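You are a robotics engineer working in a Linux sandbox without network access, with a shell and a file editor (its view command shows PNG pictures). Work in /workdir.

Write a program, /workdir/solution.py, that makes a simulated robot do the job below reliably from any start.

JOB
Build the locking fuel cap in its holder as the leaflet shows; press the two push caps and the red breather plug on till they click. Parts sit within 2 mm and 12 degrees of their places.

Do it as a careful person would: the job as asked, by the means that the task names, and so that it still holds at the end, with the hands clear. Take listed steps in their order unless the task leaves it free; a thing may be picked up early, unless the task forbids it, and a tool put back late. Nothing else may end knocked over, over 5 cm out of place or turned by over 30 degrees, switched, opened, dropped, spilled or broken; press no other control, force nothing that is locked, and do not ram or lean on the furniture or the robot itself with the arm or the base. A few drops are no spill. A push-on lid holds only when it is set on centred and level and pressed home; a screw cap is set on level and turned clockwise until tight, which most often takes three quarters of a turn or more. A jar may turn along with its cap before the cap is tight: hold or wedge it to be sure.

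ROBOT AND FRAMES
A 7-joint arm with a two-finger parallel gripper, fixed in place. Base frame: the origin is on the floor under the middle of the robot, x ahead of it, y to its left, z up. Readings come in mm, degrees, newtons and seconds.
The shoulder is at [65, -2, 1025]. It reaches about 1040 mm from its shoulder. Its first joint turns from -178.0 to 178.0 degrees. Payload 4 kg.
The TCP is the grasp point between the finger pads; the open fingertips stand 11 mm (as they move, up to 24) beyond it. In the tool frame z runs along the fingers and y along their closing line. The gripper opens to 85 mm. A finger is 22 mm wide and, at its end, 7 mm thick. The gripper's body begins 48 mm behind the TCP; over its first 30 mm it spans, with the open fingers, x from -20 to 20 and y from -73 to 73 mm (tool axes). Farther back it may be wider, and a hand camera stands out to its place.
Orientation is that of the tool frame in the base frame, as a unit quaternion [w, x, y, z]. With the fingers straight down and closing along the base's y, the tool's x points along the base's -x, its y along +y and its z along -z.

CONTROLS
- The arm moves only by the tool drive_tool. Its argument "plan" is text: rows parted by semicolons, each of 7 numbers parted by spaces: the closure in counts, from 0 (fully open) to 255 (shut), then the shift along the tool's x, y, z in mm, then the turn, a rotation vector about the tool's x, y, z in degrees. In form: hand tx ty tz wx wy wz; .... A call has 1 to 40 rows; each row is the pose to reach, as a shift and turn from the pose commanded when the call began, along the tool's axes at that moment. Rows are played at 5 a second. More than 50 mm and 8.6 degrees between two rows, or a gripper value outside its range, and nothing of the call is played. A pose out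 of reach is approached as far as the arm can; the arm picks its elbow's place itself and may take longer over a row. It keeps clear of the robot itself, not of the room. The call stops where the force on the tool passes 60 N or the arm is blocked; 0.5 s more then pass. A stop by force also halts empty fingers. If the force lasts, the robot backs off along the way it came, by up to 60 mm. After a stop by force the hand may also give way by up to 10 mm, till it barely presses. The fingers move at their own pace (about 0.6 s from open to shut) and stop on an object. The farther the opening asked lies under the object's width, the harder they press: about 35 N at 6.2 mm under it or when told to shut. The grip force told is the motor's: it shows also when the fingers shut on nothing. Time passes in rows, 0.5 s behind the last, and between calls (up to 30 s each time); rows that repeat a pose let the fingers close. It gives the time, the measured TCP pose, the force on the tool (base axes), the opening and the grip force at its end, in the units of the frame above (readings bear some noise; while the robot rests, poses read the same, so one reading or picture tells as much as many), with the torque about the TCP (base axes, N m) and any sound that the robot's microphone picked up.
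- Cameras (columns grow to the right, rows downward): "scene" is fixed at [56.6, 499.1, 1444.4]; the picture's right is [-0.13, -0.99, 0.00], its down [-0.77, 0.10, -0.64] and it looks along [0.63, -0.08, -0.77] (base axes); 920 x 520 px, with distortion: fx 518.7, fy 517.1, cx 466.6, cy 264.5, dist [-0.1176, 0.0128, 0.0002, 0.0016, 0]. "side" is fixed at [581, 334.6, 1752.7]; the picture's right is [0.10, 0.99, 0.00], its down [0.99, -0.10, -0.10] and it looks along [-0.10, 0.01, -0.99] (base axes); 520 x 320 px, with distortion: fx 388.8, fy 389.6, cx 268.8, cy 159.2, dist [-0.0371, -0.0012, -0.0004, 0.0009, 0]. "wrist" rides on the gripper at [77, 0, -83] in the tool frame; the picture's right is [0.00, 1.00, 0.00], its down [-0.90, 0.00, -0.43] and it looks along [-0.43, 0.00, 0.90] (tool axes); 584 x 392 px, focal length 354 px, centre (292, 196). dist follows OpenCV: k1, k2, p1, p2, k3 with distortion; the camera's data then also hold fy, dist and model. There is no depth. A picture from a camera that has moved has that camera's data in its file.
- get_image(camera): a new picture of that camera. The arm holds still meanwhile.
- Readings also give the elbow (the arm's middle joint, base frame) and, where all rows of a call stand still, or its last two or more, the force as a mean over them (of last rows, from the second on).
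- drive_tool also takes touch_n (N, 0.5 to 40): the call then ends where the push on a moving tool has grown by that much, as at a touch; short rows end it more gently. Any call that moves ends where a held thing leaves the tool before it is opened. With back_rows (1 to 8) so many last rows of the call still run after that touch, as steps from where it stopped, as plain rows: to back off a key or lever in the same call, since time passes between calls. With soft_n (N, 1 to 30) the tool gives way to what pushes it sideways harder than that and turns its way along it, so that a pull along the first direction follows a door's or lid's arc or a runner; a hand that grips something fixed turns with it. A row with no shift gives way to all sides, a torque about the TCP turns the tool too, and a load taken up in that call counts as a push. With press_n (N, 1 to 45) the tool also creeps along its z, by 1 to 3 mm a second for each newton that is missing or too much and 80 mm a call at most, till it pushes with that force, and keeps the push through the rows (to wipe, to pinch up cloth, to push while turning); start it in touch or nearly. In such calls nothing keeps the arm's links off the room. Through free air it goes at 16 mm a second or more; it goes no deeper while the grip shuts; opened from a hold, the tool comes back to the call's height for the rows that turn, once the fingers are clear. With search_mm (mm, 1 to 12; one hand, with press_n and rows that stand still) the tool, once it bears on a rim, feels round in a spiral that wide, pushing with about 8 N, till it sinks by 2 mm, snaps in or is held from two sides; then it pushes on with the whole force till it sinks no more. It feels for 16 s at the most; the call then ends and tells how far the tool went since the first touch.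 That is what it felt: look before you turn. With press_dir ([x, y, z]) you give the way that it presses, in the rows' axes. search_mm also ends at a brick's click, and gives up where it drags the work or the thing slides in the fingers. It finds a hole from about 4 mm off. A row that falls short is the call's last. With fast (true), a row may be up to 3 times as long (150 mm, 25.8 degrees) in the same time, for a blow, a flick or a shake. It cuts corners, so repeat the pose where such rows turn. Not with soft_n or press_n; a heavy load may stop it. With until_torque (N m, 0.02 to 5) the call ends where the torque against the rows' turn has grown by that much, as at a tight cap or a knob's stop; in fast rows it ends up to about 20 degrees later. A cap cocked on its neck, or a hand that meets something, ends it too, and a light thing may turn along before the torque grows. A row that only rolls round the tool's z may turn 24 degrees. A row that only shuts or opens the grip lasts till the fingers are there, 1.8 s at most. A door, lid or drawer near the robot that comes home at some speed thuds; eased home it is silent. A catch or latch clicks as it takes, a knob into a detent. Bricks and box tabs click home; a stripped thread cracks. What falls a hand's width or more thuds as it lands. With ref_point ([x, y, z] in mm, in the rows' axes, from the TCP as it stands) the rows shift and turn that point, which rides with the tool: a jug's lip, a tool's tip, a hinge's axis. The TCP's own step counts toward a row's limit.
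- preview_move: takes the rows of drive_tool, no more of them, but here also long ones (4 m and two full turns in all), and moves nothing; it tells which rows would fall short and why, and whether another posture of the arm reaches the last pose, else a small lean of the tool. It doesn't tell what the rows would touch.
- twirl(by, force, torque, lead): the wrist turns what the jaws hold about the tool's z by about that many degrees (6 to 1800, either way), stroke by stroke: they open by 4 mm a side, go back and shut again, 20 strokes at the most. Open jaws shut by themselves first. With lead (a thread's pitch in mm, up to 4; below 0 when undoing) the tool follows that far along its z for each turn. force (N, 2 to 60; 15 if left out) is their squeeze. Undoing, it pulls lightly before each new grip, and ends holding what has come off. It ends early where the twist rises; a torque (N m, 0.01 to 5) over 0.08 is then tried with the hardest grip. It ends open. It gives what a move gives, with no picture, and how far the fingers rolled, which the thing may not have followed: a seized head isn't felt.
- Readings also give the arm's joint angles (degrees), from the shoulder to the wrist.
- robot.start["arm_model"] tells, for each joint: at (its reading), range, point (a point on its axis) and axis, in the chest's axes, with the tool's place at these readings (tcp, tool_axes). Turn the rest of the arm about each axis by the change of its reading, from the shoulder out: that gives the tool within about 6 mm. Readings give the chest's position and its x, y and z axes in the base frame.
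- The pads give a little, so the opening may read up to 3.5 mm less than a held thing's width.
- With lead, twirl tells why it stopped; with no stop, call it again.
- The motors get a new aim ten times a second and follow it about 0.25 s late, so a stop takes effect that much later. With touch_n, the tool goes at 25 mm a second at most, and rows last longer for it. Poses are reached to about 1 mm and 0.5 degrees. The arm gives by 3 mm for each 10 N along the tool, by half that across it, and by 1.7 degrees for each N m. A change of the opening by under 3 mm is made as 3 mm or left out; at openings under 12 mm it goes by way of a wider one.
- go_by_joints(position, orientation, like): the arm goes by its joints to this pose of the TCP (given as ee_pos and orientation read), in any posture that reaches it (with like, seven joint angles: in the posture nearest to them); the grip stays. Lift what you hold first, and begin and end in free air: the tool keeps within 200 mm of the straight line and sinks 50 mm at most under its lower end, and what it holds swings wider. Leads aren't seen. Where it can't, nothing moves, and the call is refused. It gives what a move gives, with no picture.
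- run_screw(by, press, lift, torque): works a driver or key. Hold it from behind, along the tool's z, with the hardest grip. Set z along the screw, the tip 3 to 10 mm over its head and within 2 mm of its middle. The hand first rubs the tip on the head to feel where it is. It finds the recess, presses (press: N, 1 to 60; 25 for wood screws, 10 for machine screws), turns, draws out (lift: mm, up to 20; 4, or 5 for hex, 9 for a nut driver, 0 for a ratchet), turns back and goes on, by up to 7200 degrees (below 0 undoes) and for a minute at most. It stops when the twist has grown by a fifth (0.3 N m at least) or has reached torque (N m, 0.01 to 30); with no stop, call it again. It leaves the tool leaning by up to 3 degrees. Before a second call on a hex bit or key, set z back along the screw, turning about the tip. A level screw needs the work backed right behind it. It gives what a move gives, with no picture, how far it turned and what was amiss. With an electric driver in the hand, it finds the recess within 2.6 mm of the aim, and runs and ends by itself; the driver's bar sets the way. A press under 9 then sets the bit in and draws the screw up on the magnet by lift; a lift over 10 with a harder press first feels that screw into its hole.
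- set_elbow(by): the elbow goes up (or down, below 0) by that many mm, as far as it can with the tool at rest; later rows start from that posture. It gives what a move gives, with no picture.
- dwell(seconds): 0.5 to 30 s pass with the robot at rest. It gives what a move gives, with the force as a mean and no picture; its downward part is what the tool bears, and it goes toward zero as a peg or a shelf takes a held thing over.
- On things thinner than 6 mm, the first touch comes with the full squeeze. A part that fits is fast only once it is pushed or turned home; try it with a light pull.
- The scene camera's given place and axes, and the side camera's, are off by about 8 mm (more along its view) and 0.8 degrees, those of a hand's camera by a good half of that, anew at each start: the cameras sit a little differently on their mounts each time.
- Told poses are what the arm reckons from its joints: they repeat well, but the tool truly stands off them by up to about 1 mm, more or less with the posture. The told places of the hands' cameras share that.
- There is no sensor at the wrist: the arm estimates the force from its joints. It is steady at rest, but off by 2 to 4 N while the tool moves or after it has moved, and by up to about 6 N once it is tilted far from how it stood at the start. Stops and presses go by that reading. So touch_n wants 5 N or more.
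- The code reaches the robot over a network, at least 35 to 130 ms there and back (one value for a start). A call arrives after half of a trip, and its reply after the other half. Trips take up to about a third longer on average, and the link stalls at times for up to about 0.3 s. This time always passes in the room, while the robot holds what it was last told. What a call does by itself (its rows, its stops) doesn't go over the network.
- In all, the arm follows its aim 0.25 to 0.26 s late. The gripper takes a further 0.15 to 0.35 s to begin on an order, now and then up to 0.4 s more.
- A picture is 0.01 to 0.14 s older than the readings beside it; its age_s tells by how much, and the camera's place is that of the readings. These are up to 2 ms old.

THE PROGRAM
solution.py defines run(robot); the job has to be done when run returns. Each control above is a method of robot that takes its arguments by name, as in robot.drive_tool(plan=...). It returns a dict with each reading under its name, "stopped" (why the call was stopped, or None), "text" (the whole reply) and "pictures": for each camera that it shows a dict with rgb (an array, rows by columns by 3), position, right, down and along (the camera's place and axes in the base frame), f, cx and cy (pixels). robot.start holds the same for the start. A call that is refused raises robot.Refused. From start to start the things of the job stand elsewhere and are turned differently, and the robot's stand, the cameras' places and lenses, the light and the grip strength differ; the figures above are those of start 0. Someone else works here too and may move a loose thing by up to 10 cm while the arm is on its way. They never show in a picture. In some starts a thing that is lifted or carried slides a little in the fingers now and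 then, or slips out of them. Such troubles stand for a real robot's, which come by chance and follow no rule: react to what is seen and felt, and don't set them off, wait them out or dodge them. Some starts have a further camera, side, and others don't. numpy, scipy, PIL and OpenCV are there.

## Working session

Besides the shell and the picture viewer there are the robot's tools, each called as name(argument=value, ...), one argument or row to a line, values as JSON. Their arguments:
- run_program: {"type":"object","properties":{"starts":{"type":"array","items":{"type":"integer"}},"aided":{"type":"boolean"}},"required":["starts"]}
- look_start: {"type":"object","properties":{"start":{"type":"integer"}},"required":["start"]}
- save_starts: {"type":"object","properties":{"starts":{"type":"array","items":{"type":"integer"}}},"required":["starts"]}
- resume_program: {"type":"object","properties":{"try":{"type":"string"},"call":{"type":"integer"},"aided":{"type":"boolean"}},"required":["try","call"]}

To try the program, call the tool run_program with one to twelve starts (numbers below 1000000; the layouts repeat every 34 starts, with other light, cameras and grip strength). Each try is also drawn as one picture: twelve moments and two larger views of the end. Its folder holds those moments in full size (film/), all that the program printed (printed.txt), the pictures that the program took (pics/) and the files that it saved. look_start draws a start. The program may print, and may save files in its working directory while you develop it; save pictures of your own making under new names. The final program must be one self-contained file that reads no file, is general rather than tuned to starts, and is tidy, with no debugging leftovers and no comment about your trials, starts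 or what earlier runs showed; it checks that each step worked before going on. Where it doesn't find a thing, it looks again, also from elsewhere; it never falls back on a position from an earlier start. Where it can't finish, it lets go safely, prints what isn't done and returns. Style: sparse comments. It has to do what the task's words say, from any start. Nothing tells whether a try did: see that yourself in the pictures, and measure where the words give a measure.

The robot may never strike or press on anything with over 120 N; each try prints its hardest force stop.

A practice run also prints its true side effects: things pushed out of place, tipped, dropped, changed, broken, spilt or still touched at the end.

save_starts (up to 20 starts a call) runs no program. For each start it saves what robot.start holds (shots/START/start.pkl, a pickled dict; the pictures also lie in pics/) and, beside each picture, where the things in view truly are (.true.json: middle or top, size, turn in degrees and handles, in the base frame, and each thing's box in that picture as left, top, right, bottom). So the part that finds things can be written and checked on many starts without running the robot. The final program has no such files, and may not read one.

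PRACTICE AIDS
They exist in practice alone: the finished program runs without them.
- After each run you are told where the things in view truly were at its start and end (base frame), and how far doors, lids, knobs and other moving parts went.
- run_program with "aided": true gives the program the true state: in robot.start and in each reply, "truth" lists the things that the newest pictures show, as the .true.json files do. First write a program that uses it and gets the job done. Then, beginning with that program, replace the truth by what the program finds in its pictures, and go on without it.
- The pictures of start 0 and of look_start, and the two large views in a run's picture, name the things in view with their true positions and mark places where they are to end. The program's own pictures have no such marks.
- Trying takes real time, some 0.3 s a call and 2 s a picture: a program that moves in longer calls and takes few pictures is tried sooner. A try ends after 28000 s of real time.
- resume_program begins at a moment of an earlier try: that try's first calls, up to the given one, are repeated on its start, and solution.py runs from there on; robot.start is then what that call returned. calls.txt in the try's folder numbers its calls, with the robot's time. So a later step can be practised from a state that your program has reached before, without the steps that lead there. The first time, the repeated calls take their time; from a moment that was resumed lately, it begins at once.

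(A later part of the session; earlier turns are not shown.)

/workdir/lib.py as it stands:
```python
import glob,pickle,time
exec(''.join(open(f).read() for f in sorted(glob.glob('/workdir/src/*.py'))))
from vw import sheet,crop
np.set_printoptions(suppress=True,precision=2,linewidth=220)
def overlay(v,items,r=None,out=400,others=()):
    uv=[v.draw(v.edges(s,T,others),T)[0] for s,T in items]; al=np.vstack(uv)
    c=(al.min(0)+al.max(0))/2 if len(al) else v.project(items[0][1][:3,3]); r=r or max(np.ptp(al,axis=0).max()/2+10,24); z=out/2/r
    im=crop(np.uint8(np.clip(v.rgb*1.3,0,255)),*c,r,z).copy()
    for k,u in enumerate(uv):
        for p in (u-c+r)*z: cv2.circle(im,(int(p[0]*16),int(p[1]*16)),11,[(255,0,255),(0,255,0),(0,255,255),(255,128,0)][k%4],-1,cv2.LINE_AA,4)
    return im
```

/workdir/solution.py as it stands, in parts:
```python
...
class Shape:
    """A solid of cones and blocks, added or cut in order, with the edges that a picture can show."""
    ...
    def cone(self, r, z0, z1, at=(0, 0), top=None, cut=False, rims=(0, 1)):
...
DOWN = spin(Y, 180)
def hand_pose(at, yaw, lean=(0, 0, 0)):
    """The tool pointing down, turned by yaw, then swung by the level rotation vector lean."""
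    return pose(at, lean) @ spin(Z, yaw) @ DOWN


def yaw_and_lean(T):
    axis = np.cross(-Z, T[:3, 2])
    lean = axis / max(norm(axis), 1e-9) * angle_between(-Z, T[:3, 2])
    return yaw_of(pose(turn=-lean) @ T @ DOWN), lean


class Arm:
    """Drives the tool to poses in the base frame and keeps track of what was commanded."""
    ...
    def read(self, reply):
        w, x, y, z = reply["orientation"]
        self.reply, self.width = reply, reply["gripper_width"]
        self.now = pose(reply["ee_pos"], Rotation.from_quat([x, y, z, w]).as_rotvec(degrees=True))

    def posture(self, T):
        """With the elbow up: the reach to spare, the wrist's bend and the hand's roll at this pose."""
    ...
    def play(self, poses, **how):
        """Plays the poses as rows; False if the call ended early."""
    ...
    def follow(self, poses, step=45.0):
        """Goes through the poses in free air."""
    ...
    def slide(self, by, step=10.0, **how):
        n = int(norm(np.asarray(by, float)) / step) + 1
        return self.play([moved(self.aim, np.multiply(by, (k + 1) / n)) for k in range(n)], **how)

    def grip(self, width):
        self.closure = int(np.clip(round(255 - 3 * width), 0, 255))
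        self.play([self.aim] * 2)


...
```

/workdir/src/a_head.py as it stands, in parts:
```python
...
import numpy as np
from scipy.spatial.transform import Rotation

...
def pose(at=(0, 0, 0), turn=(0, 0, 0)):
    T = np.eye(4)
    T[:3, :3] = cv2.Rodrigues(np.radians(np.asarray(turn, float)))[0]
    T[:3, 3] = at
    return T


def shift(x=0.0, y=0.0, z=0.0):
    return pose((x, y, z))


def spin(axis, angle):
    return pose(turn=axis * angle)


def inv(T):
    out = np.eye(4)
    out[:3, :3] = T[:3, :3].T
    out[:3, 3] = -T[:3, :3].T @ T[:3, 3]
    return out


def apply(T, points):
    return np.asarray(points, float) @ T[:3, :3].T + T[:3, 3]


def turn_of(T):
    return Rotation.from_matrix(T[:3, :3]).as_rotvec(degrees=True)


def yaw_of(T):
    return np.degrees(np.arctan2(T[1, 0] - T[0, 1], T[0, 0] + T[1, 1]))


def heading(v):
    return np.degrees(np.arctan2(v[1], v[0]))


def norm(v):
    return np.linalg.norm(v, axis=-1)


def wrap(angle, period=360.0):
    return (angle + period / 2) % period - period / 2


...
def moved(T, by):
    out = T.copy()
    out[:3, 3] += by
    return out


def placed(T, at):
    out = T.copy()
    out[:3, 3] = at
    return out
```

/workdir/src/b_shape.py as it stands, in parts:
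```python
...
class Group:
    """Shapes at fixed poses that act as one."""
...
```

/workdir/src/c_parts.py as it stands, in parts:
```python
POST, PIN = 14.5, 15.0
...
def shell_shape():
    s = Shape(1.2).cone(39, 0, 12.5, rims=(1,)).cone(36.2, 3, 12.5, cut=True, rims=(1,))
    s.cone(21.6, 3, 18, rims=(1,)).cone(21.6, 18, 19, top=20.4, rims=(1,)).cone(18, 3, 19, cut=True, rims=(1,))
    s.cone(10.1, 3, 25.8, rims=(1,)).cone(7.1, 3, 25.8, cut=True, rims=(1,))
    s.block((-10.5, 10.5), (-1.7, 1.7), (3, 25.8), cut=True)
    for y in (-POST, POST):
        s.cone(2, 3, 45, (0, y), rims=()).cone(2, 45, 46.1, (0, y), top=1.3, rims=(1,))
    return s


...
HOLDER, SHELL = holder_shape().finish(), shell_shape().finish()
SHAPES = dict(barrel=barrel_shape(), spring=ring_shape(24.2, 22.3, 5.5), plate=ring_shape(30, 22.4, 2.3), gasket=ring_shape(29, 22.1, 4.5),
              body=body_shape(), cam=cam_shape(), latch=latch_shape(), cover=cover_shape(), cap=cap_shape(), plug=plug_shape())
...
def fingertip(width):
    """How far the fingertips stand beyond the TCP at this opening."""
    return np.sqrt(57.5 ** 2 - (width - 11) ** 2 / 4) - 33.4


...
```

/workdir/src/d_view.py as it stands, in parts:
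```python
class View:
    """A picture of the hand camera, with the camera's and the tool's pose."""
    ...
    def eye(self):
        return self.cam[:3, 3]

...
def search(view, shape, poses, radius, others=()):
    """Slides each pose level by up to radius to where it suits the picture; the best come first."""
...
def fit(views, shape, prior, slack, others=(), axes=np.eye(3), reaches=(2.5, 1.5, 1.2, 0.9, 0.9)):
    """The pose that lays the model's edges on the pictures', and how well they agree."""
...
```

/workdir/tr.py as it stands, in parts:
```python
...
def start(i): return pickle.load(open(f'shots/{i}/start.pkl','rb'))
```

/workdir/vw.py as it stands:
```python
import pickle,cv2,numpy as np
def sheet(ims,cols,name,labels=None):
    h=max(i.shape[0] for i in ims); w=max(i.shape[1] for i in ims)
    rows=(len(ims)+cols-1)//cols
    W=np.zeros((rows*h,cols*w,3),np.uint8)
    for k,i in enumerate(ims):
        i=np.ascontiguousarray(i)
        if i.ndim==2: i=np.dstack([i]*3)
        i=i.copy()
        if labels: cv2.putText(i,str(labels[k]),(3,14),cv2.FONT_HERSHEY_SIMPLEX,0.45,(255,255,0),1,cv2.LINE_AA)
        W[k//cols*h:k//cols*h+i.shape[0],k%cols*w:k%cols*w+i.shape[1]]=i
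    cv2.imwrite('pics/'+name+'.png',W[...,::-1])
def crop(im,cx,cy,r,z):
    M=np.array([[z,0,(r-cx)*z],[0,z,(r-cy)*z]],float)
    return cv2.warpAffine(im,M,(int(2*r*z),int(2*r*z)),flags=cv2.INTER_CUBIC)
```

View /workdir/pics/d1.png

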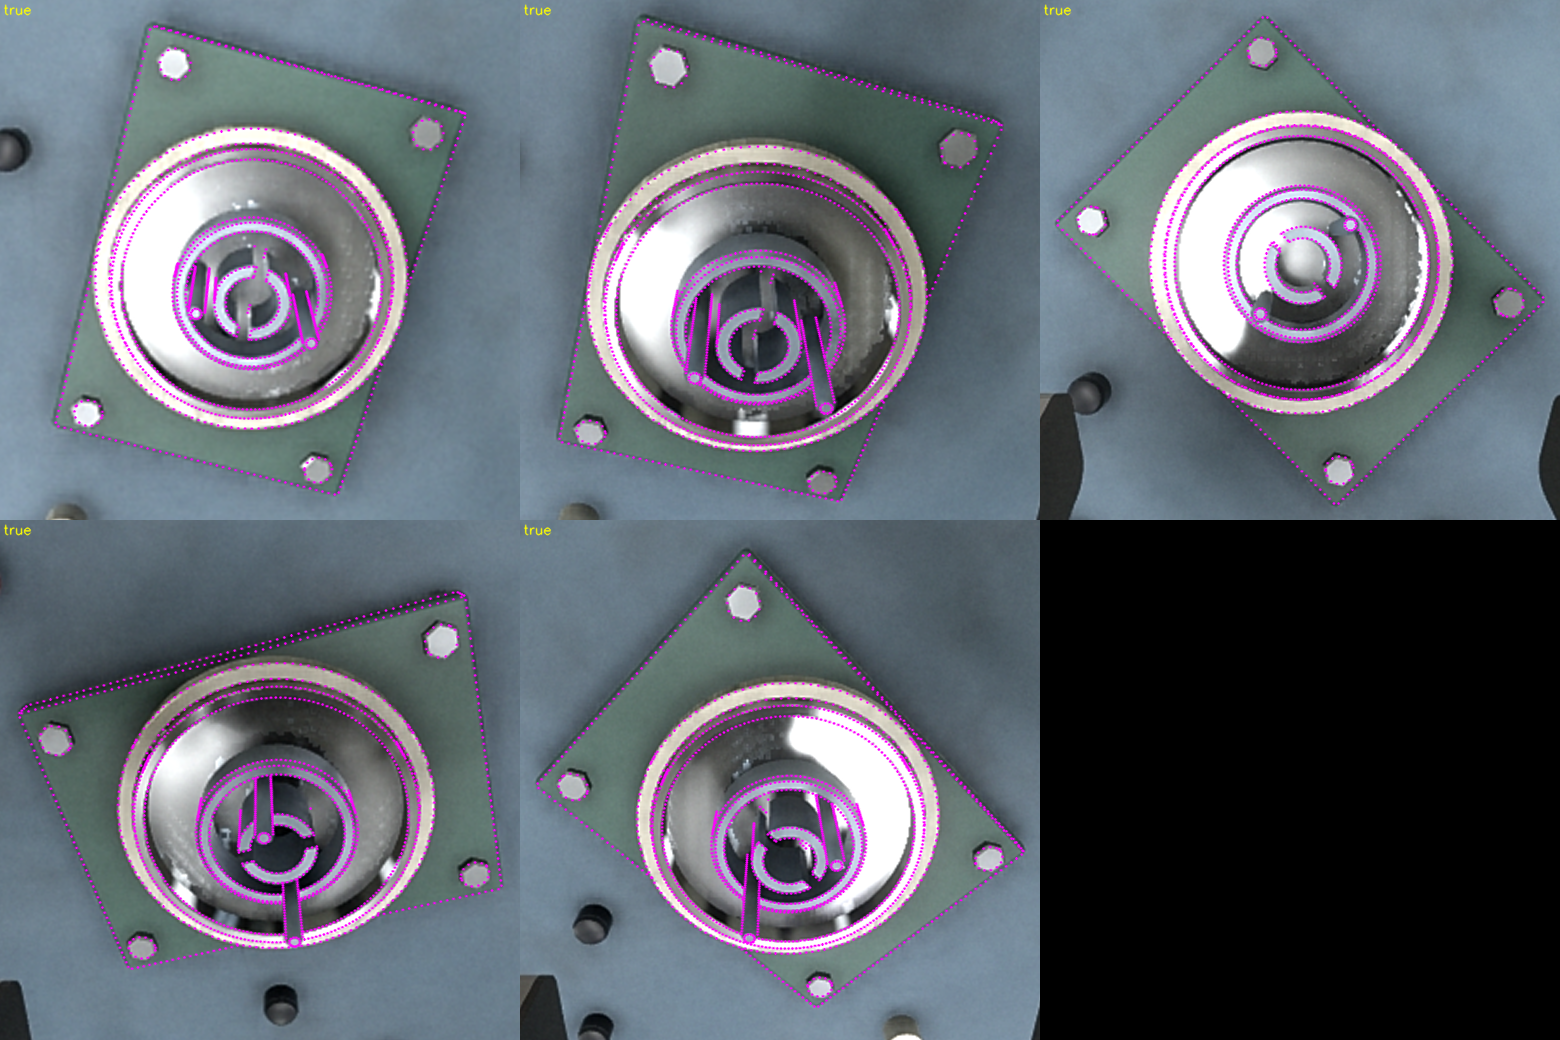

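```bash
cd /workdir; cat > d2.py <<'E'
from lib import *
from scipy.optimize import least_squares
Dt=pose((-4.71,-6.05,8.23),(-0.08,0.17,-0.19)); Ht=pose((557.33,359.03,740.2),Z*-45.05)
G=Group([(HOLDER,np.eye(4)),(SHELL,shift(z=8))])
def sight(v,H,depth,turn,radius):
    way=(H[:3,3]-v.eye)/norm(H[:3,3]-v.eye)
    best=search(v,HOLDER,[moved(H,way*d)@spin(Z,a) for d in np.arange(-depth,depth+1,3) for a in np.arange(-turn,turn+.1,1.5)],radius)
    r=[fit([v],HOLDER,T,[3,3,3,.6,.6,1]) for s,T in best[:3]]
    return max(r,key=lambda x:x[1])
for run,idx in (('008',range(1,6)),):
  L=pickle.load(open(f'runs/{run}_start0/shots.pkl','rb'))
  V=[]
  for i in idx:
    l=L[i]; v=View(l,l['w']); v.tool=l['tool']; V.append(v)
  for G_ in (HOLDER,G):
    D=np.eye(4); H=pose((560,355,748),Z*-43)
    for rnd in range(3):
        seen=[]; t=time.time()
        for v in V:
            v.cam=v.told@D
            T,q=sight(v,H,24,3,25) if rnd==0 else fit([v],G_,H,[2,2,2,.3,.3,.5])
            E=inv(Ht)@v.told@Dt@inv(v.cam)@T; print('  ',E[:3,3],turn_of(E),round(q,2))
            seen.append(inv(v.cam)@T)
        def res(x):
            out=[]
            for v,C in zip(V,seen):
                E=inv(pose(x[6:9],Z*x[9]))@v.told@pose(x[:3],x[3:6])@C; out+=[E[:3,3]/.25,turn_of(E)/.3]
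            return np.concatenate(out+[x[:3]/8,x[3:6]/.5])
        r=least_squares(res,np.r_[np.zeros(6),H[:3,3],yaw_of(H)],loss='soft_l1'); x=r.x; D=pose(x[:3],x[3:6]); H=pose(x[6:9],Z*x[9]); print('cal',x,r.fun.std(),time.time()-t)
    print(np.sqrt(np.diag(np.linalg.inv(r.jac.T@r.jac))))
E
python d2.py
```

```text
   [ 0.36 -0.15 -0.03] [ 0.39 -1.04  0.11] 0.9
   [-0.17 -0.17  0.12] [ 0.09 -0.36  0.08] 0.85
   [ 0.23 -0.11  0.25] [ 0.8  -0.9   0.32] 0.88
   [-0.09 -0.41 -0.62] [-0.61  0.19 -0.4 ] 0.83
   [ 0.16 -0.23 -0.6 ] [-0.21 -0.79  0.03] 0.88
cal [ -4.23  -4.06   8.11   0.45  -0.02   0.02 557.04 358.71 740.16 -45.25] 1.0300710820450125 6.090456485748291
   [ 0.32 -0.15  0.09] [ 0.34 -0.83  0.11] 0.89
   [-0.06 -0.16 -0.1 ] [ 0.12 -0.52  0.12] 0.85
   [ 0.29 -0.21  0.03] [-0.08 -1.02  0.27] 0.87
   [-0.07 -0.44 -0.71] [-0.66  0.1  -0.3 ] 0.83
   [ 0.14 -0.23 -0.55] [-0.34 -0.67  0.04] 0.88
cal [ -4.31  -3.98   8.24   0.5    0.     0.01 557.03 358.72 739.99 -45.22] 0.7446292218568283 0.15450453758239746
   [ 0.33 -0.16  0.06] [ 0.33 -0.88  0.11] 0.89
   [-0.06 -0.17 -0.11] [ 0.12 -0.53  0.13] 0.85
   [ 0.29 -0.21  0.02] [-0.12 -1.03  0.28] 0.87
   [-0.07 -0.45 -0.72] [-0.67  0.11 -0.3 ] 0.83
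   [ 0.14 -0.25 -0.57] [-0.37 -0.69  0.06] 0.88
cal [ -4.35  -3.91   8.21   0.51   0.01   0.01 557.02 358.71 740.   -45.21] 0.7476183405885166 0.14053773880004883
[0.66 0.65 0.75 0.14 0.18 0.39 0.18 0.25 0.81 0.43]
   [ 0.36 -0.15 -0.03] [ 0.39 -1.04  0.11] 0.9
   [-0.17 -0.17  0.12] [ 0.09 -0.36  0.08] 0.85
   [ 0.23 -0.11  0.25] [ 0.8  -0.9   0.32] 0.88
   [-0.09 -0.41 -0.62] [-0.61  0.19 -0.4 ] 0.83
   [ 0.16 -0.23 -0.6 ] [-0.21 -0.79  0.03] 0.88
cal [ -4.23  -4.06   8.11   0.45  -0.02   0.02 557.04 358.71 740.16 -45.25] 1.0300710820450125 4.910500526428223
   [ 0.33 -0.28 -0.13] [ 0.22 -0.66  0.11] 0.81
   [-0.2 -0.2  0.3] [ 0.11 -0.26  0.11] 0.83
   [ 0.17 -0.23  0.23] [-0.01 -0.3   0.49] 0.88
   [-0.14 -0.06  0.22] [-0.22  0.16 -0.28] 0.79
   [0.04 0.07 0.05] [-0.32 -0.4  -0.08] 0.8
cal [ -4.73  -5.14   8.89   0.23   0.18  -0.1  557.21 358.9  739.69 -45.07] 0.6286228109584084 0.20900893211364746
   [ 0.32 -0.32 -0.12] [ 0.13 -0.61  0.11] 0.81
   [-0.22 -0.22  0.31] [ 0.08 -0.23  0.11] 0.83
   [ 0.12 -0.23  0.24] [-0.02 -0.17  0.56] 0.88
   [-0.15 -0.01  0.28] [-0.16  0.2  -0.22] 0.79
   [0.02 0.09 0.08] [-0.3  -0.37 -0.08] 0.8
cal [ -4.87  -5.29   8.91   0.18   0.23  -0.12 557.23 358.93 739.7  -45.02] 0.6185973543368682 0.20127272605895996
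[0.59 0.56 0.65 0.13 0.16 0.38 0.17 0.19 0.69 0.42]
```

```bash
cd /workdir; cat > d3.py <<'E'
from lib import *
L=pickle.load(open('runs/008_start0/shots.pkl','rb'))
idx=[15,17,18,19,26,28,29,81,82]
sheet([L[i]['rgb'] for i in idx],3,'d3',[L[i]['tag'] for i in idx])
for i in (13,18,19,25,26):
    print(i,[(t['name'],t['centre'],t['foot_top_z'],t['size'],t['tilt']) for t in L[i]['truth'] if 'spring' in t['name']])
E
python d3.py
```

```text
13 [('seal spring', [364.0, 548.0, 763.0], [760.0, 766.0], [49.0, 49.0, 6.0], 0)]
18 [('seal spring', [556.0, 359.0, 764.0], [750.0, 777.0], [49.0, 49.0, 6.0], 18)]
19 [('seal spring', [556.0, 359.0, 764.0], [750.0, 777.0], [49.0, 49.0, 6.0], 18)]
25 [('seal spring', [558.0, 359.0, 756.0], [753.0, 759.0], [49.0, 49.0, 6.0], 0)]
26 [('seal spring', [558.0, 359.0, 756.0], [753.0, 759.0], [49.0, 49.0, 6.0], 0)]
```

View /workdir/pics/d3.png

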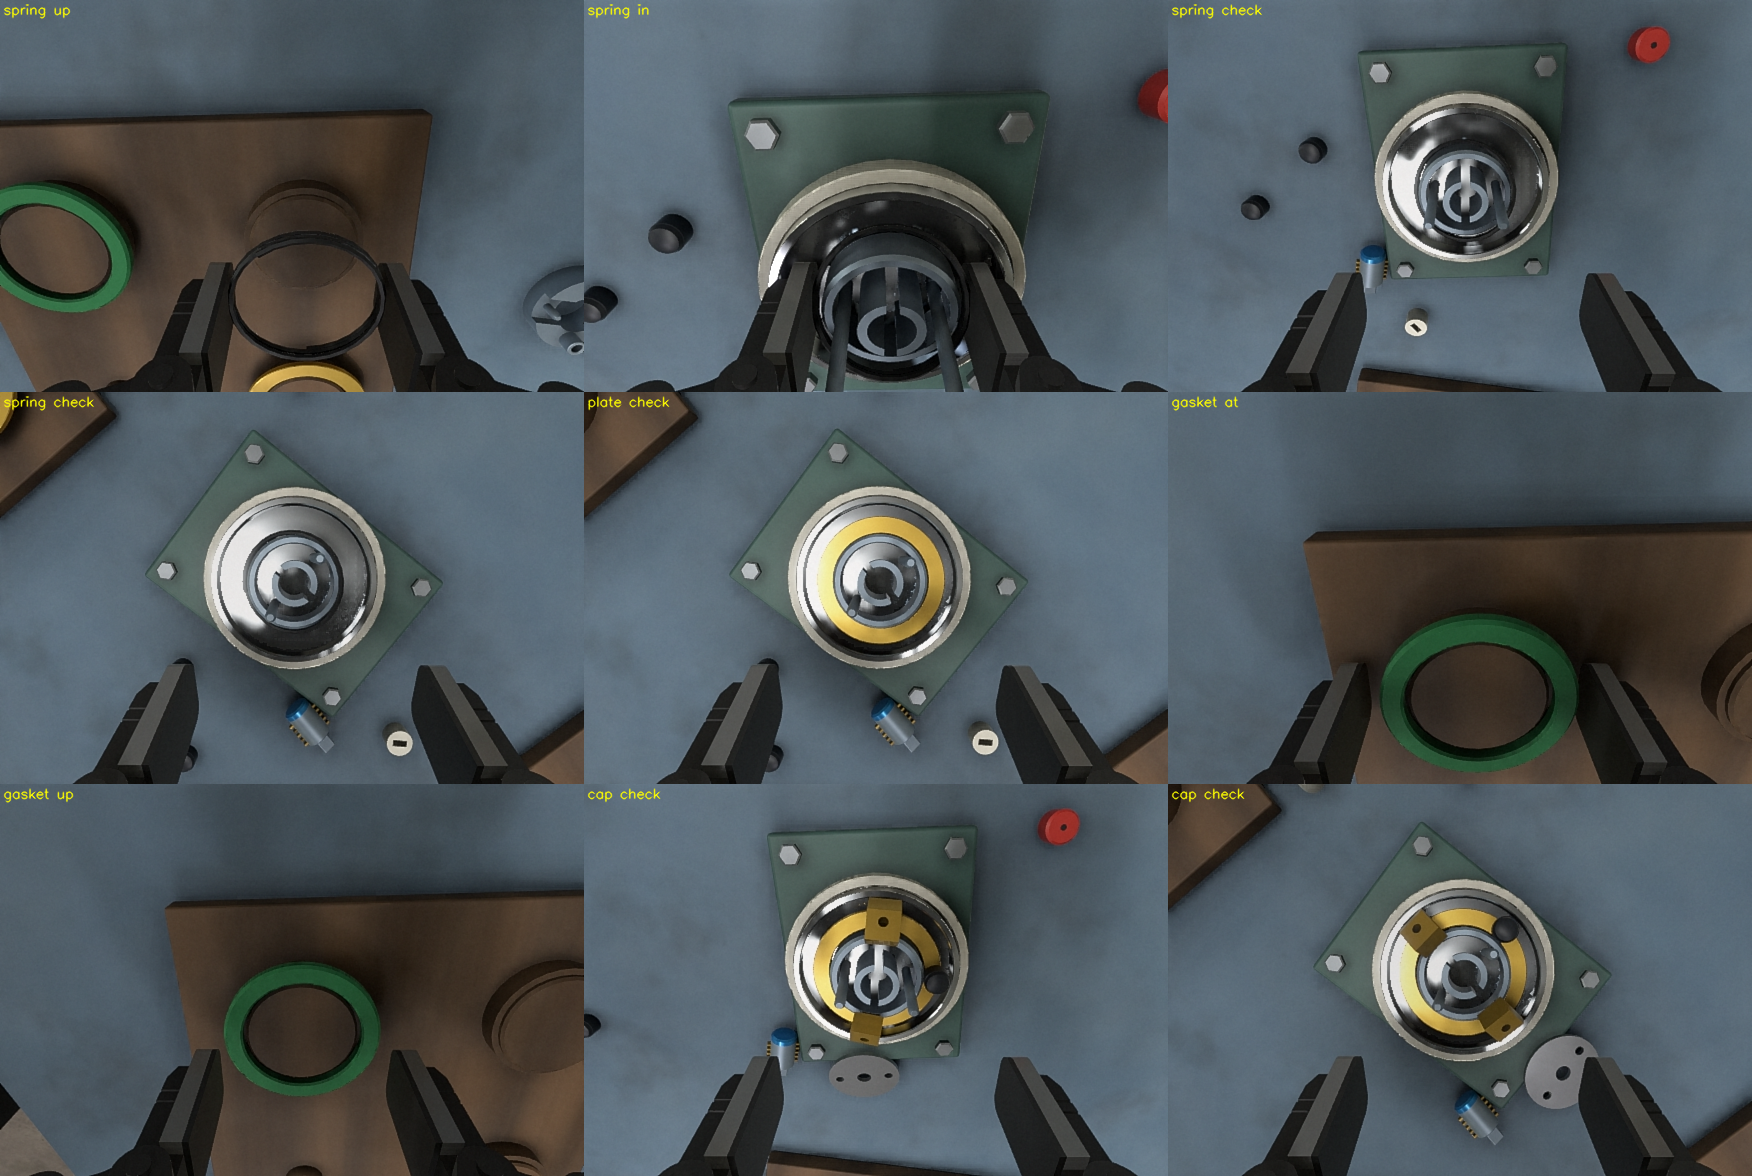

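```bash
cd /workdir; sed -i 's/^from scipy.spatial.transform import Rotation/from scipy.optimize import least_squares\nfrom scipy.spatial.transform import Rotation/' src/a_head.py
cat > src/f_eye.py <<'E'
class Eye:
    """The hand camera: takes views, and learns how it truly sits on the hand."""

    def __init__(self, arm):
        self.arm, self.fault, self.mounts = arm, np.eye(4), []
        self.look()

    def look(self):
        view = View(self.arm.robot.get_image(camera="wrist")["pictures"]["wrist"], self.arm.width)
        self.mounts.append(inv(self.arm.now) @ view.told)
        mounts = np.array(self.mounts)
        self.mount = pose(mounts[:, :3, 3].mean(0), Rotation.from_matrix(mounts[:, :3, :3]).mean().as_rotvec(degrees=True))
        view.cam, view.tool = view.told @ self.fault, view.told @ inv(self.mount)
        return view

    def viewpoint(self, at, distance, yaw, tilt=(0, 0), aside=(0, 0)):
        """The tool pose that shows this point at this distance, aside of the picture's middle."""
        T = spin(Z, yaw) @ DOWN @ pose(turn=(*tilt, 0))
        return placed(T, at - apply(T @ self.mount @ self.fault, [*aside, distance]))

    def calibrate(self, sightings, holder):
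        """Sightings are views with the holder's pose in the camera's frame. Gives the holder and the scatter."""
        def misses(x):
            out = [x[:3] / 8, x[3:6] / 0.5]
            for view, seen in sightings:
                miss = inv(pose(x[6:9], Z * x[9])) @ view.told @ pose(x[:3], x[3:6]) @ seen
                scale = max(norm(seen[:3, 3]) / 200, 1)
                out += [apply(miss, 12 * Z) - 12 * Z, turn_of(miss) / (4, 4, 1)]
                out[-2] = out[-2] @ view.told[:3, :3] / (0.25 * scale, 0.25 * scale, 0.4 * scale ** 2)
                out[-1] = out[-1] / 0.2
            return np.concatenate(out)
        best = least_squares(misses, np.r_[np.zeros(6), holder[:3, 3], yaw_of(holder)], loss="soft_l1")
        self.fault = pose(best.x[:3], best.x[3:6])
        for view, _ in sightings:
            view.cam = view.told @ self.fault
        return pose(best.x[6:9], Z * best.x[9]), best.fun.std()


def sight_holder(view, guess, depth, turn, radius):
    """The holder's pose in a view, where its distance, turn and place are this uncertain."""
    way = guess[:3, 3] - view.eye
    steps = np.arange(-int(50 * depth / norm(way)), int(50 * depth / norm(way)) + 1) / 50
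    poses = [moved(guess, way * s) @ spin(Z, a) for s in steps for a in np.arange(-turn, turn + 1, 2)]
    fits = [fit([view], HOLDER, T, (3, 3, 3, 0.3, 0.3, 1)) for _, T in search(view, HOLDER, poses, radius)[:3]]
    return max(fits, key=lambda item: item[1], default=(guess, 0.0))


E
python - <<'E'
import re
s=open('/workdir/src/f_eye.py').read()
s=s.replace("""                miss = inv(pose(x[6:9], Z * x[9])) @ view.told @ pose(x[:3], x[3:6]) @ seen
                scale = max(norm(seen[:3, 3]) / 200, 1)
                out += [apply(miss, 12 * Z) - 12 * Z, turn_of(miss) / (4, 4, 1)]
                out[-2] = out[-2] @ view.told[:3, :3] / (0.25 * scale, 0.25 * scale, 0.4 * scale ** 2)
                out[-1] = out[-1] / 0.2
""","""                reckoned = inv(view.told @ pose(x[:3], x[3:6])) @ pose(x[6:9], Z * x[9])
                far = max(norm(seen[:3, 3]) / 200, 1)
                out.append((apply(reckoned, 12 * Z) - apply(seen, 12 * Z)) / (0.25 * far, 0.25 * far, 0.4 * far ** 2))
                out.append(turn_of(inv(reckoned) @ seen) / (0.8, 0.8, 0.2))
""")
open('/workdir/src/f_eye.py','w').write(s)
s=open('/workdir/src/c_parts.py').read()
s=s.replace("s = Shape(1.2).cone(39, 0, 12.5, rims=(1,)).cone(36.2, 3, 12.5, cut=True, rims=(1,))","s = Shape(1.2).cone(39, 0, 12.5, rims=(1,)).cone(36.2, 5, 12.5, cut=True, rims=(1,))")
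open('/workdir/src/c_parts.py','w').write(s)
E
cat > x2.py <<'E'
import pickle,os
FROM=None
class Spy:
    def __init__(s,r): s.r=r; s.n=0; s.start=r.start; s.Refused=r.Refused; s.log=[]; s.truth=r.start.get('truth')
    def __getattr__(s,k):
        def f(**a):
            s.n+=1; out=getattr(s.r,k)(**a)
            if k=='get_image': s.truth=out.get('truth'); s.pic=out['pictures'][a['camera']]
            return out
        return f
ALL=dict(SHAPES,holder=HOLDER,shell=SHELL)
class Exp:
    def __init__(s,robot):
        s.log=[]; s.robot=Spy(robot)
        if FROM:
            st=pickle.load(open(FROM,'rb')); s.robot.start=dict(st['start'],**robot.start); s.robot.n=st['n']
        s.arm=Arm(s.robot); s.eye=Eye(s.arm); s.k=0
        if FROM:
            s.eye.fault=st['D']; s.eye.mounts=st['mounts']; s.H=st['H']; s.bench=s.H[2,3]; s.built=[(ALL[n],T) for n,T in st['built']]; s.k=st['k']; s.arm.closure=st['closure']; s.arm.aim=st['aim']
    def save(s,k):
        nm={id(v):n for n,v in ALL.items()}; print('SAVE',k,'call',s.robot.n)
        pickle.dump(dict(start={q:v for q,v in s.robot.start.items() if q!='pictures'},n=s.robot.n,D=s.eye.fault,mounts=s.eye.mounts,H=s.H,built=[(nm[id(a)],T) for a,T in s.built],k=k,closure=s.arm.closure,aim=s.arm.aim),open('st%d.pkl'%k,'wb'))
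    def look(s,tag=''):
        v=s.eye.look(); s.truth=s.robot.truth; s.log.append(dict(s.robot.pic,tag=tag,w=s.arm.width,now=s.arm.now,cam=v.cam,tool=v.tool,truth=s.truth)); return v
    def vp(s,at,d,yaw,tilt=0): return s.eye.viewpoint(np.array(at),d,yaw,(0,tilt))
    def go(s,T,h=835):
        a=s.arm; z=max(h,T[2,3]); ok=a.follow([placed(a.aim,[*a.aim[:2,3],max(a.aim[2,3],h)]),placed(T,[*T[:2,3],z]),T]) 
        if not ok: print('GO',a.reply['stopped'],a.reply['text'][-400:])
    def say(s,tag):
        r=s.arm.reply; extra=[l[:90] for l in r['text'].split('\n') if l.split(':')[0] not in('time_s','ee_pos','orientation','force','ft_torque','gripper_width','finger_force','joint angles','elbow','chest position','chest axes',"joints allow a turn about the tool's z of",'mean force','stops so far')]
        print('  ',tag,'err',s.arm.now[:3,3]-s.arm.aim[:3,3],'z',r['ee_pos'][2],'F',r['force'],'w',r['gripper_width'],r['finger_force'],extra)
    def calibrate(s,H):
        G=Group([(HOLDER,np.eye(4)),(SHELL,shift(z=8))]); S=[]
        for k,(d,yaw,tilt,aside) in enumerate([(380,-40,(0,15),(0,0)),(230,-20,(-22,0),(70,0)),(150,-30,(0,0),(0,-10)),(230,-80,(0,30),(-70,0)),(170,-130,(22,0),(0,0)),(180,-170,(0,0),(0,0))]):
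            T=s.eye.viewpoint(H[:3,3]+Z*20,d,yaw,tilt,aside); print(s.arm.posture(T),T[:3,3])
            s.go(T); v=s.look('cal'); T,q=sight_holder(v,H,*((30,4,25) if k<2 else (8,0,8))); S.append((v,inv(v.cam)@T)); H,sc=s.eye.calibrate(S,H)
            print('cal',q,s.eye.fault[:3,3],turn_of(s.eye.fault),H[:3,3],yaw_of(H),sc)
        for r in range(2):
            S=[(v,inv(v.cam)@fit([v],G,H,[1,1,1,.1,.1,.3])[0]) for v,_ in S]; H,sc=s.eye.calibrate(S,H); print('cal',s.eye.fault[:3,3],turn_of(s.eye.fault),H[:3,3],yaw_of(H),sc)
        s.H=H; s.bench=H[2,3]; s.built=[(HOLDER,H),(SHELL,H@shift(z=8))]
    def register(s,v,others=()):
        G=Group([(sh,inv(s.H)@T) for sh,T in s.built]); T,q=fit([v],G,s.H,[.7,.7,.2,.05,.05,.2],others); C=s.H@inv(T); v.cam=C@v.cam; v.tool=C@v.tool; return C,q
def run(robot):
    np.set_printoptions(suppress=True,precision=2,linewidth=200)
    e=Exp(robot); a=e.arm; TR={}
    for t in (pickle.load(open(FROM,'rb'))['start'] if FROM else robot.start)['truth']: TR.setdefault(t['name'],[]).append(t)
    try:
        if not FROM: e.calibrate(pose((557,359,740),Z*-45))
        steps=[('barrel','fuel cap barrel',0,2.5,22.5,0,shift(z=5),21,11),('spring','seal spring',0,48.4,1.5,0,shift(z=5),14,1),('plate','seal plate',0,60,-1.5,0,shift(z=11),8,4),('gasket','rubber gasket',0,58,0,0,shift(z=13.3),5.7,1),
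         ('body','latch body',0,42,4,90,shift(z=19),27,0),('cam','drive cam',0,13.2,6,90,shift(z=25.8),9,3),('latch','brass latch',0,14,5,0,shift(15,0,26),8,0),('latch','brass latch',1,14,5,0,spin(Z,180)@shift(15,0,26),8,0),
         ('cover','latch cover',0,42,-2,0,shift(z=36.3),9.8,2),('cap','push cap',0,11.8,2,90,shift(0,POST,38.7),7.4,0),('cap','push cap',1,11.8,2,90,shift(0,-POST,38.7),7.4,0),('plug','breather plug',0,13.9,4.5,90,shift(z=36),2.8,0)]
        for n,(name,tn,k,w,tipz,gy,seat,depth,drop) in enumerate(steps):
            if n<e.k: continue
            e.save(n)
            print('==',name); sh=SHAPES[name]; t=TR[tn][k]; P=pose((*t['centre'][:2],t['foot_top_z'][0]+e.bench-740),Z*t['yaw'])
            if name=='latch': P=P@shift(-2.25)
            def pickyaw(y,at,per):
                az=heading(at-a.base); c=[y+per*i for i in range(-4,5)]; return min(c,key=lambda y:abs(y-az+95))
            rnd=name in('spring','plate','gasket','cap','plug')
            yaw=-60 if rnd else pickyaw(yaw_of(P)+gy,P[:3,3],180)
            e.go(e.vp(P[:3,3]+Z*8,160,yaw)); v=e.look(name+' pre'); P,q=fit([v],sh,search(v,sh,[P],4)[0][1],[2,2,.01,.01,.01,.01 if rnd else 4]); print('  seen',P[:3,3],yaw_of(P),q)
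            if not rnd: yaw=pickyaw(yaw_of(P)+gy,P[:3,3],180)
            op=min(w+(14 if w<30 else 10),85); a.grip(op)
            G=hand_pose(apply(P,[4 if name=='latch' else 0,0,tipz+fingertip(w)]),yaw); a.follow([moved(G,Z*25)]); a.slide(G[:3,3]-a.aim[:3,3],8); e.say('down')
            v=e.look(name+' at'); P2,q=fit([v],sh,P,[1,1,.01,.01,.01,.01 if rnd else 2]); print('  at',P2[:3,3]-P[:3,3],q)
            a.grip(w-6 if name=='gasket' else max(w-7,0)); e.say('grip'); held=inv(a.now)@P2; held[1,3]=0
            a.slide(Z*30); v=e.look(name+' up'); T,q=fit([v],sh,v.tool@held,[1,1,.01,.05,.05,2]); print('  held',(inv(v.tool)@T)[:3,3]-held[:3,3],turn_of(inv(v.tool@held)@T),q,a.width); held=inv(v.tool)@T
            if q<.3: return
            S=e.built[1][1]@seat
            if rnd: y=pickyaw(yaw_of(e.built[1][1])+gy,S[:3,3],180); S=placed(spin(Z,y-yaw+yaw_of(P)),S[:3,3])
            elif name!='latch': S=min([S,S@spin(Z,180)],key=lambda S:abs(a.posture(S@inv(held))[2]-85))
            G=hand_pose((S@inv(held))[:3,3],yaw_and_lean(S@inv(held))[0])
            over=depth+(4 if name not in('spring','plate','gasket') else 3); e.go(moved(G,Z*max(over,50-seat[2,3])),h=835); a.follow([moved(G,Z*over)],10)
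            v=e.look(name+' hover'); T,q=fit([v],sh,v.tool@held,[1,1,.01,.05,.05,2]); print('  held2',(inv(v.tool)@T)[:3,3]-held[:3,3],q); held=inv(v.tool)@T
            C,q=e.register(v,[(sh,T)]); T=v.tool@held; miss=S[:3,3]-T[:3,3]; print('  reg',apply(C,S[:3,3])-S[:3,3],q,'miss',miss,wrap(yaw_of(S)-yaw_of(T)))
            goal=a.now[:3,3]+miss; dy=0 if rnd else wrap(yaw_of(S)-yaw_of(T))
            a.play([placed(spin(Z,dy)@a.aim,[*goal[:2],a.aim[2,3]])])
            z1=goal[2]+max(depth-3,drop); a.slide(Z*(z1-a.aim[2,3]),2); e.say('enter %.1f'%(a.now[2,3]-goal[2]))
            if a.now[2,3]-z1>1.2 and name not in('cap','plug'):
                a.play([a.aim],press_n=10,search_mm=2); e.say('search %.1f'%(a.now[2,3]-goal[2])); a.aim=a.now
            if name in('cap','plug'):
                a.slide(Z*(goal[2]-a.aim[2,3]),1); e.say('seat %.1f'%(a.now[2,3]-goal[2]))
                for i in range(7):
                    a.slide(Z*-2.5,1); e.say('push %.1f'%(a.now[2,3]-goal[2]))
                    if 'click' in a.reply['text']: break
                a.slide(Z*(a.now[2,3]-a.aim[2,3]),3); e.say('ease %.1f'%(a.now[2,3]-goal[2]))
            else:
                a.slide(Z*(goal[2]+drop-a.aim[2,3]-(1 if drop==0 else 0)),1.5,touch_n=8); e.say('seat %.1f'%(a.now[2,3]-goal[2]))
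            e.look(name+' in'); a.grip(max(a.width,w)+4); e.say('open'); a.slide(Z*30,6); a.grip(70)
            V=[]
            for dy,tl in ((0,0),(-50,20)):
                y=yaw_of(e.H); e.go(e.vp(e.H[:3,3]+Z*35,160,y+dy,tl)); v=e.look(name+' check'); e.register(v,[(sh,S)]); V.append(v)
            Sh,q=fit(V,SHELL,e.built[1][1],[.5,.5,.05,.05,.05,2],[b for b in e.built if b[0] is not SHELL]+[(sh,S)]); print('  shell',(inv(e.H)@Sh)[:3,3],yaw_of(inv(e.H)@Sh),q); e.built[1]=(SHELL,Sh)
            tr=[(t['centre'],t['foot_top_z'],t['tilt']) for t in e.truth if t['name']==tn]
            T,q=fit(V,sh,S,[1,1,2,1,1,.01 if rnd else 3],e.built); print('  seated',(inv(Sh)@T)[:3,3],turn_of(inv(S)@T),q,tr); e.built.append((sh,T))
            if not any(norm(np.array(c[:2])-S[:2,3])<4 and tl<5 and abs(f[0]-S[2,3])<4 for c,f,tl in tr) and name!='spring': e.save(n+1); return
    finally:
        pickle.dump(e.log,open('shots.pkl','wb'))
E
cat src/*.py x2.py > solution.py; python -c "import solution"
```

```text
(no output)
```

run_program(
  starts=[0],
  aided=true,
)

```text
start 0: the program ran to its end; ended at 64 s after 37 calls; force stops 0; side effects: none; picture: runs/009_start0/film.png
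truly, at the start (base frame, mm): fuel cap barrel middle [412.0, 339.0, 755.0], turned -75.0 degrees; seal spring middle [364.0, 548.0, 763.0], turned -58.0 degrees; seal plate middle [415.0, 466.0, 761.0], turned -58.0 degrees; rubber gasket middle [282.0, 497.0, 762.0], turned -58.0 degrees; latch body middle [503.0, 573.0, 749.0], turned 21.0 degrees; drive cam middle [602.0, 267.0, 745.0], turned -11.0 degrees; brass latch middle [717.0, 197.0, 757.0], turned -50.0 degrees; brass latch middle [748.0, 148.0, 757.0], turned -64.0 degrees; latch cover middle [748.0, 249.0, 761.0], turned -48.0 degrees; push cap middle [491.0, 318.0, 745.0], turned 162.0 degrees; push cap middle [486.0, 269.0, 745.0], turned 7.0 degrees; breather plug middle [571.0, 458.0, 746.0], turned 97.0 degrees; ring board middle [348.0, 481.0, 751.0], turned -58.0 degrees
truly, at the end (base frame, mm): fuel cap barrel middle [557.0, 366.0, 784.0], turned -32.0 degrees; seal spring middle [364.0, 548.0, 763.0], turned -58.0 degrees; seal plate middle [415.0, 466.0, 761.0], turned -58.0 degrees; rubber gasket middle [282.0, 497.0, 762.0], turned -58.0 degrees; latch body middle [503.0, 573.0, 749.0], turned 21.0 degrees; drive cam middle [602.0, 267.0, 745.0], turned -11.0 degrees; brass latch middle [717.0, 197.0, 757.0], turned -50.0 degrees; brass latch middle [748.0, 148.0, 757.0], turned -64.0 degrees; latch cover middle [748.0, 249.0, 761.0], turned -48.0 degrees; push cap middle [491.0, 318.0, 745.0], turned 162.0 degrees; push cap middle [486.0, 269.0, 745.0], turned 7.0 degrees; breather plug middle [571.0, 458.0, 746.0], turned 97.0 degrees; fuel cap shell middle [557.0, 359.0, 771.0], turned -47.0 degrees; latch board middle [733.0, 175.0, 751.0], turned -58.0 degrees; ring board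 middle [348.0, 481.0, 751.0], turned -58.0 degrees; leaflet middle [692.0, 647.0, 873.0], turned -44.0 degrees
659069399 0.07318114164759008
(np.float64(287.53815902005795), np.float64(30.712978747581268), np.float64(139.16041051391505)) [503.07 262.37 856.39]
cal 0.8391663869035911 [-7.53 -1.01  3.03] [-0.04 -0.11  0.02] [557.29 352.24 745.22] -45.327347802380935 0.3444345812697505
(np.float64(100.35846536889028), np.float64(64.37148319354627), np.float64(116.03204884900879)) [578.66 349.25 824.52]
cal 0.8258728754595965 [-4.69 -9.31  8.45] [ 0.01  0.11 -0.16] [554.32 360.43 738.8 ] -45.046762371691806 0.4511538179892008
(np.float64(94.80530302730926), np.float64(67.4866693630016), np.float64(84.25837270977888)) [636.91 322.46 885.49]
cal 0.8452819516006587 [-4.85 -5.61  8.26] [ 0.03  0.21 -0.2 ] [557.13 358.92 740.51] -44.98536661012396 0.4568832622247957
(np.float64(66.2541773028986), np.float64(80.51534505885954), np.float64(26.95149333931522)) [580.5  333.63 832.76]
cal 0.8144160147083269 [-4.8  -5.53  8.42] [ 0.02  0.23 -0.16] [557.42 358.94 740.23] -45.04984926312476 0.48642250867798453
(np.float64(109.00744262741989), np.float64(65.21824142264646), np.float64(-25.45462546560816)) [558.29 354.66 849.17]
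cal 0.8512463332857967 [-4.85 -5.7   8.4 ] [ 0.02  0.23 -0.2 ] [557.29 359.01 740.09] -45.05251969765014 0.5203034156531579
cal [-4.87 -5.75  8.48] [ 0.01  0.26 -0.14] [557.36 359.11 740.21] -45.06231788551713 0.3706342541316389
cal [-4.89 -5.75  8.47] [ 0.01  0.26 -0.13] [557.36 359.11 740.22] -45.06128279512517 0.3632155228191955
SAVE 0 call 13
== barrel
  seen [411.55 338.93 740.22] -75.16607737707554 0.5858693307322477
   down err [-0.15  0.37 -0.36] z 786.3 F [-0.9, 1.4, 0.2] w 16.1 0.1 []
  at [ 0.29 -0.21  0.  ] 0.6173493866693773
   grip err [-0.15  0.37  0.04] z 786.7 F [-1.0, 1.3, 0.3] w 2.8 29.6 []
  held [0.11 0.5  0.  ] [-0.01 -0.    0.97] 0.6263275954775372 2.8
  held2 [-0.28  0.33  0.  ] 0.46345423056797724
  reg [ 0.06  0.11 -0.09] 0.7787646562652144 miss [ -0.76  -0.46 -24.66] -0.8487385280155593
   enter 19.3 err [ 0.86 -0.34  1.26] z 819.1 F [0.1, 0.0, 1.8] w 2.8 29.8 []
   search 11.1 err [ 0.96 -0.14 -6.94] z 810.9 F [2.7, 3.3, 5.8] w 2.8 29.6 ['the tool went since the first touch: [0.4, -0.6, -0.1]']
   seat 11.1 err [0.   0.   0.06] z 810.9 F [3.0, 3.3, 6.1] w 2.8 29.5 []
   open err [-0.2   0.2   0.26] z 811.1 F [1.4, 1.0, 0.0] w 2.8 6.1 []
  shell [-0.02 -0.04  8.02] -1.9289856911897394 0.7448133371248749
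  seated [-0.36 -0.27  5.47] [-0.11 -0.12  0.72] 0.060644633919783066 [([557.0, 366.0, 784.0], [765.0, 802.0], 42)]
SAVE 1 call 37
```

```bash
cd /workdir; cat > sh.py <<'E'
from lib import *
import sys
L=pickle.load(open(glob.glob(f'runs/{sys.argv[1]}*/shots.pkl')[0],'rb'))
pats=sys.argv[2].split(',')
idx=[i for i,l in enumerate(L) if any(p in l['tag'] for p in pats)]
r=int(sys.argv[3]) if len(sys.argv)>3 else 130
sheet([crop(np.uint8(np.clip(L[i]['rgb']*1.25,0,255)),292,392-r if 'check' not in L[i]['tag'] and 'pre' not in L[i]['tag'] else 196,r,220/r) for i in idx],4,'sh',[f"{i} {L[i]['tag']}" for i in idx])
E
python sh.py 009 'barrel at,up,hover,in,check'; tail -22 runs/009_start0/calls.txt | cut -c1-200
```

```text
16 24.7 s drive_tool
17 25.5 s drive_tool
18 26.9 s drive_tool
19 27.0 s get_image
20 28.4 s drive_tool
21 29.9 s drive_tool
22 30.0 s get_image
23 31.8 s drive_tool
24 32.9 s drive_tool
25 33.0 s get_image
26 33.8 s drive_tool
27 35.2 s drive_tool
28 53.0 s drive_tool
29 53.9 s drive_tool
30 54.0 s get_image
31 55.9 s drive_tool
32 57.7 s drive_tool
33 59.3 s drive_tool
34 60.6 s drive_tool
35 60.7 s get_image
36 63.6 s drive_tool
37 63.7 s get_image
```

View /workdir/pics/sh.png

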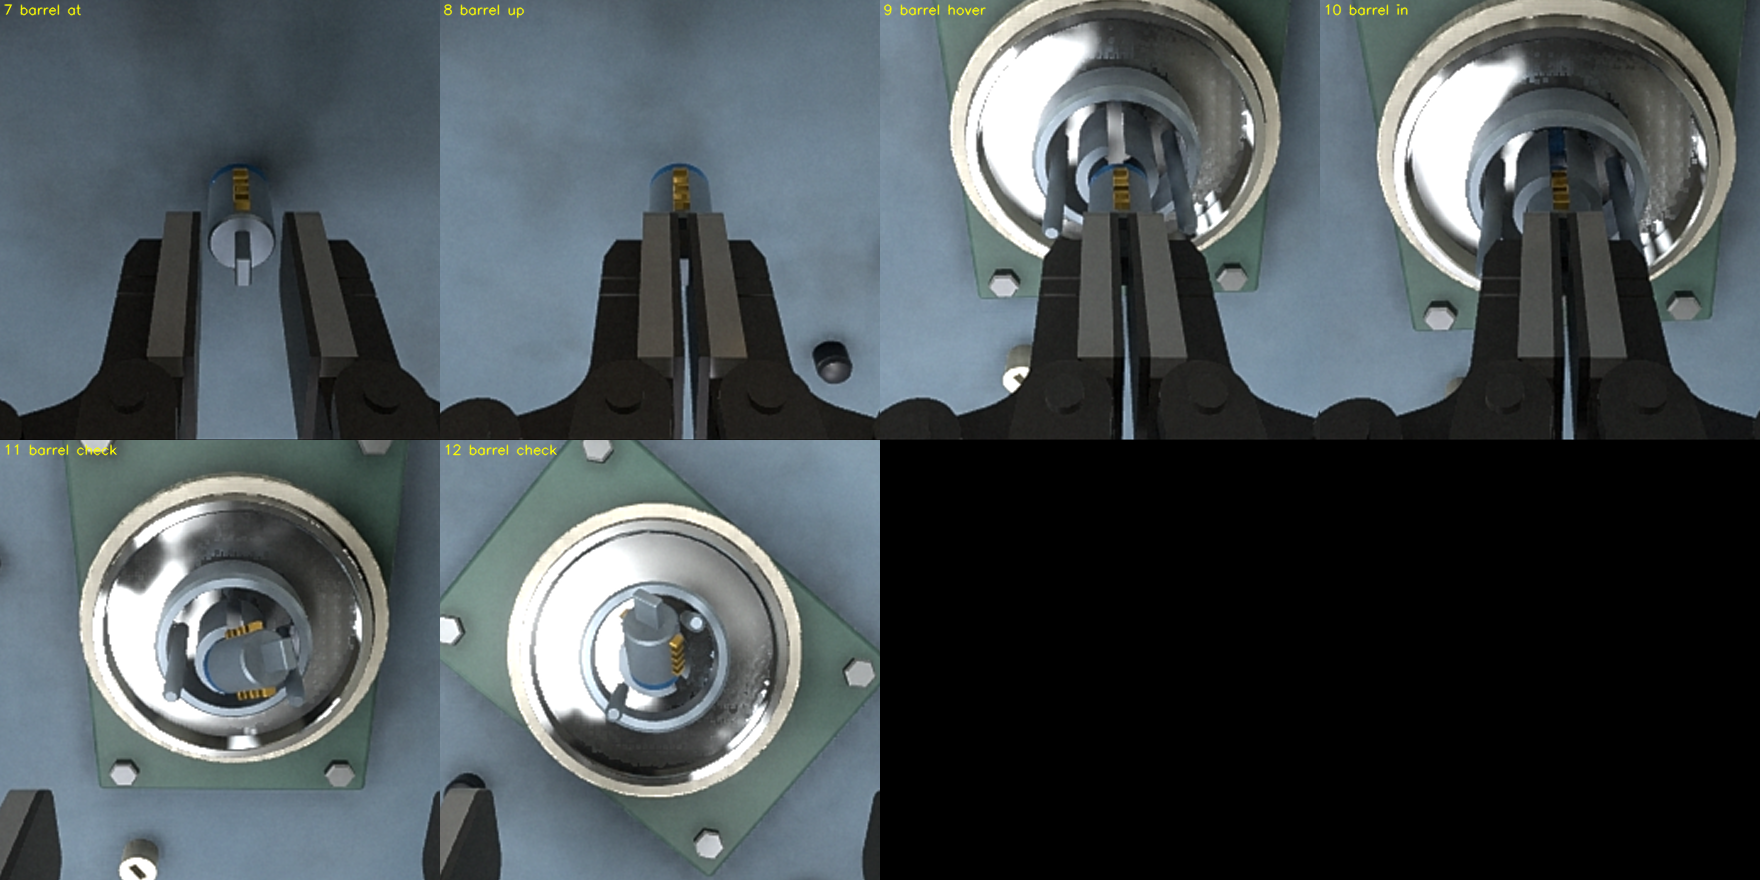

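```bash
cd /workdir; python - <<'E'
s=open('x2.py').read()
s=s.replace("('barrel','fuel cap barrel',0,2.5,22.5,0,shift(z=5),21,11)","('barrel','fuel cap barrel',0,7,22.3,90,shift(z=5),21,0)")
s=s.replace("""            z1=goal[2]+max(depth-3,drop); a.slide(Z*(z1-a.aim[2,3]),2); e.say('enter %.1f'%(a.now[2,3]-goal[2]))
            if a.now[2,3]-z1>1.2 and name not in('cap','plug'):
                a.play([a.aim],press_n=10,search_mm=2); e.say('search %.1f'%(a.now[2,3]-goal[2])); a.aim=a.now
""","""            if name not in('cap','plug'):
                a.slide(Z*(goal[2]+drop-a.aim[2,3]-(4 if drop==0 else 0)),2,touch_n=6); e.say('enter %.1f'%(a.now[2,3]-goal[2]))
                if a.now[2,3]-goal[2]-drop>2.2:
                    e.look(name+' stuck'); a.play([a.aim],press_n=10,search_mm=2); e.say('search %.1f'%(a.now[2,3]-goal[2])); a.aim=a.now
""")
s=s.replace("""            else:
                a.slide(Z*(goal[2]+drop-a.aim[2,3]-(1 if drop==0 else 0)),1.5,touch_n=8); e.say('seat %.1f'%(a.now[2,3]-goal[2]))
""","")
s=s.replace("a.grip(max(a.width,w)+4)","a.grip(max(a.width,w,8.5)+4)")
s=s.replace("FROM=None","FROM='/workdir/runs/009_start0/st0.pkl'")
open('x2.py','w').write(s)
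E
cat src/*.py x2.py > solution.py; python -c "import solution"
```

```text
(no output)
```

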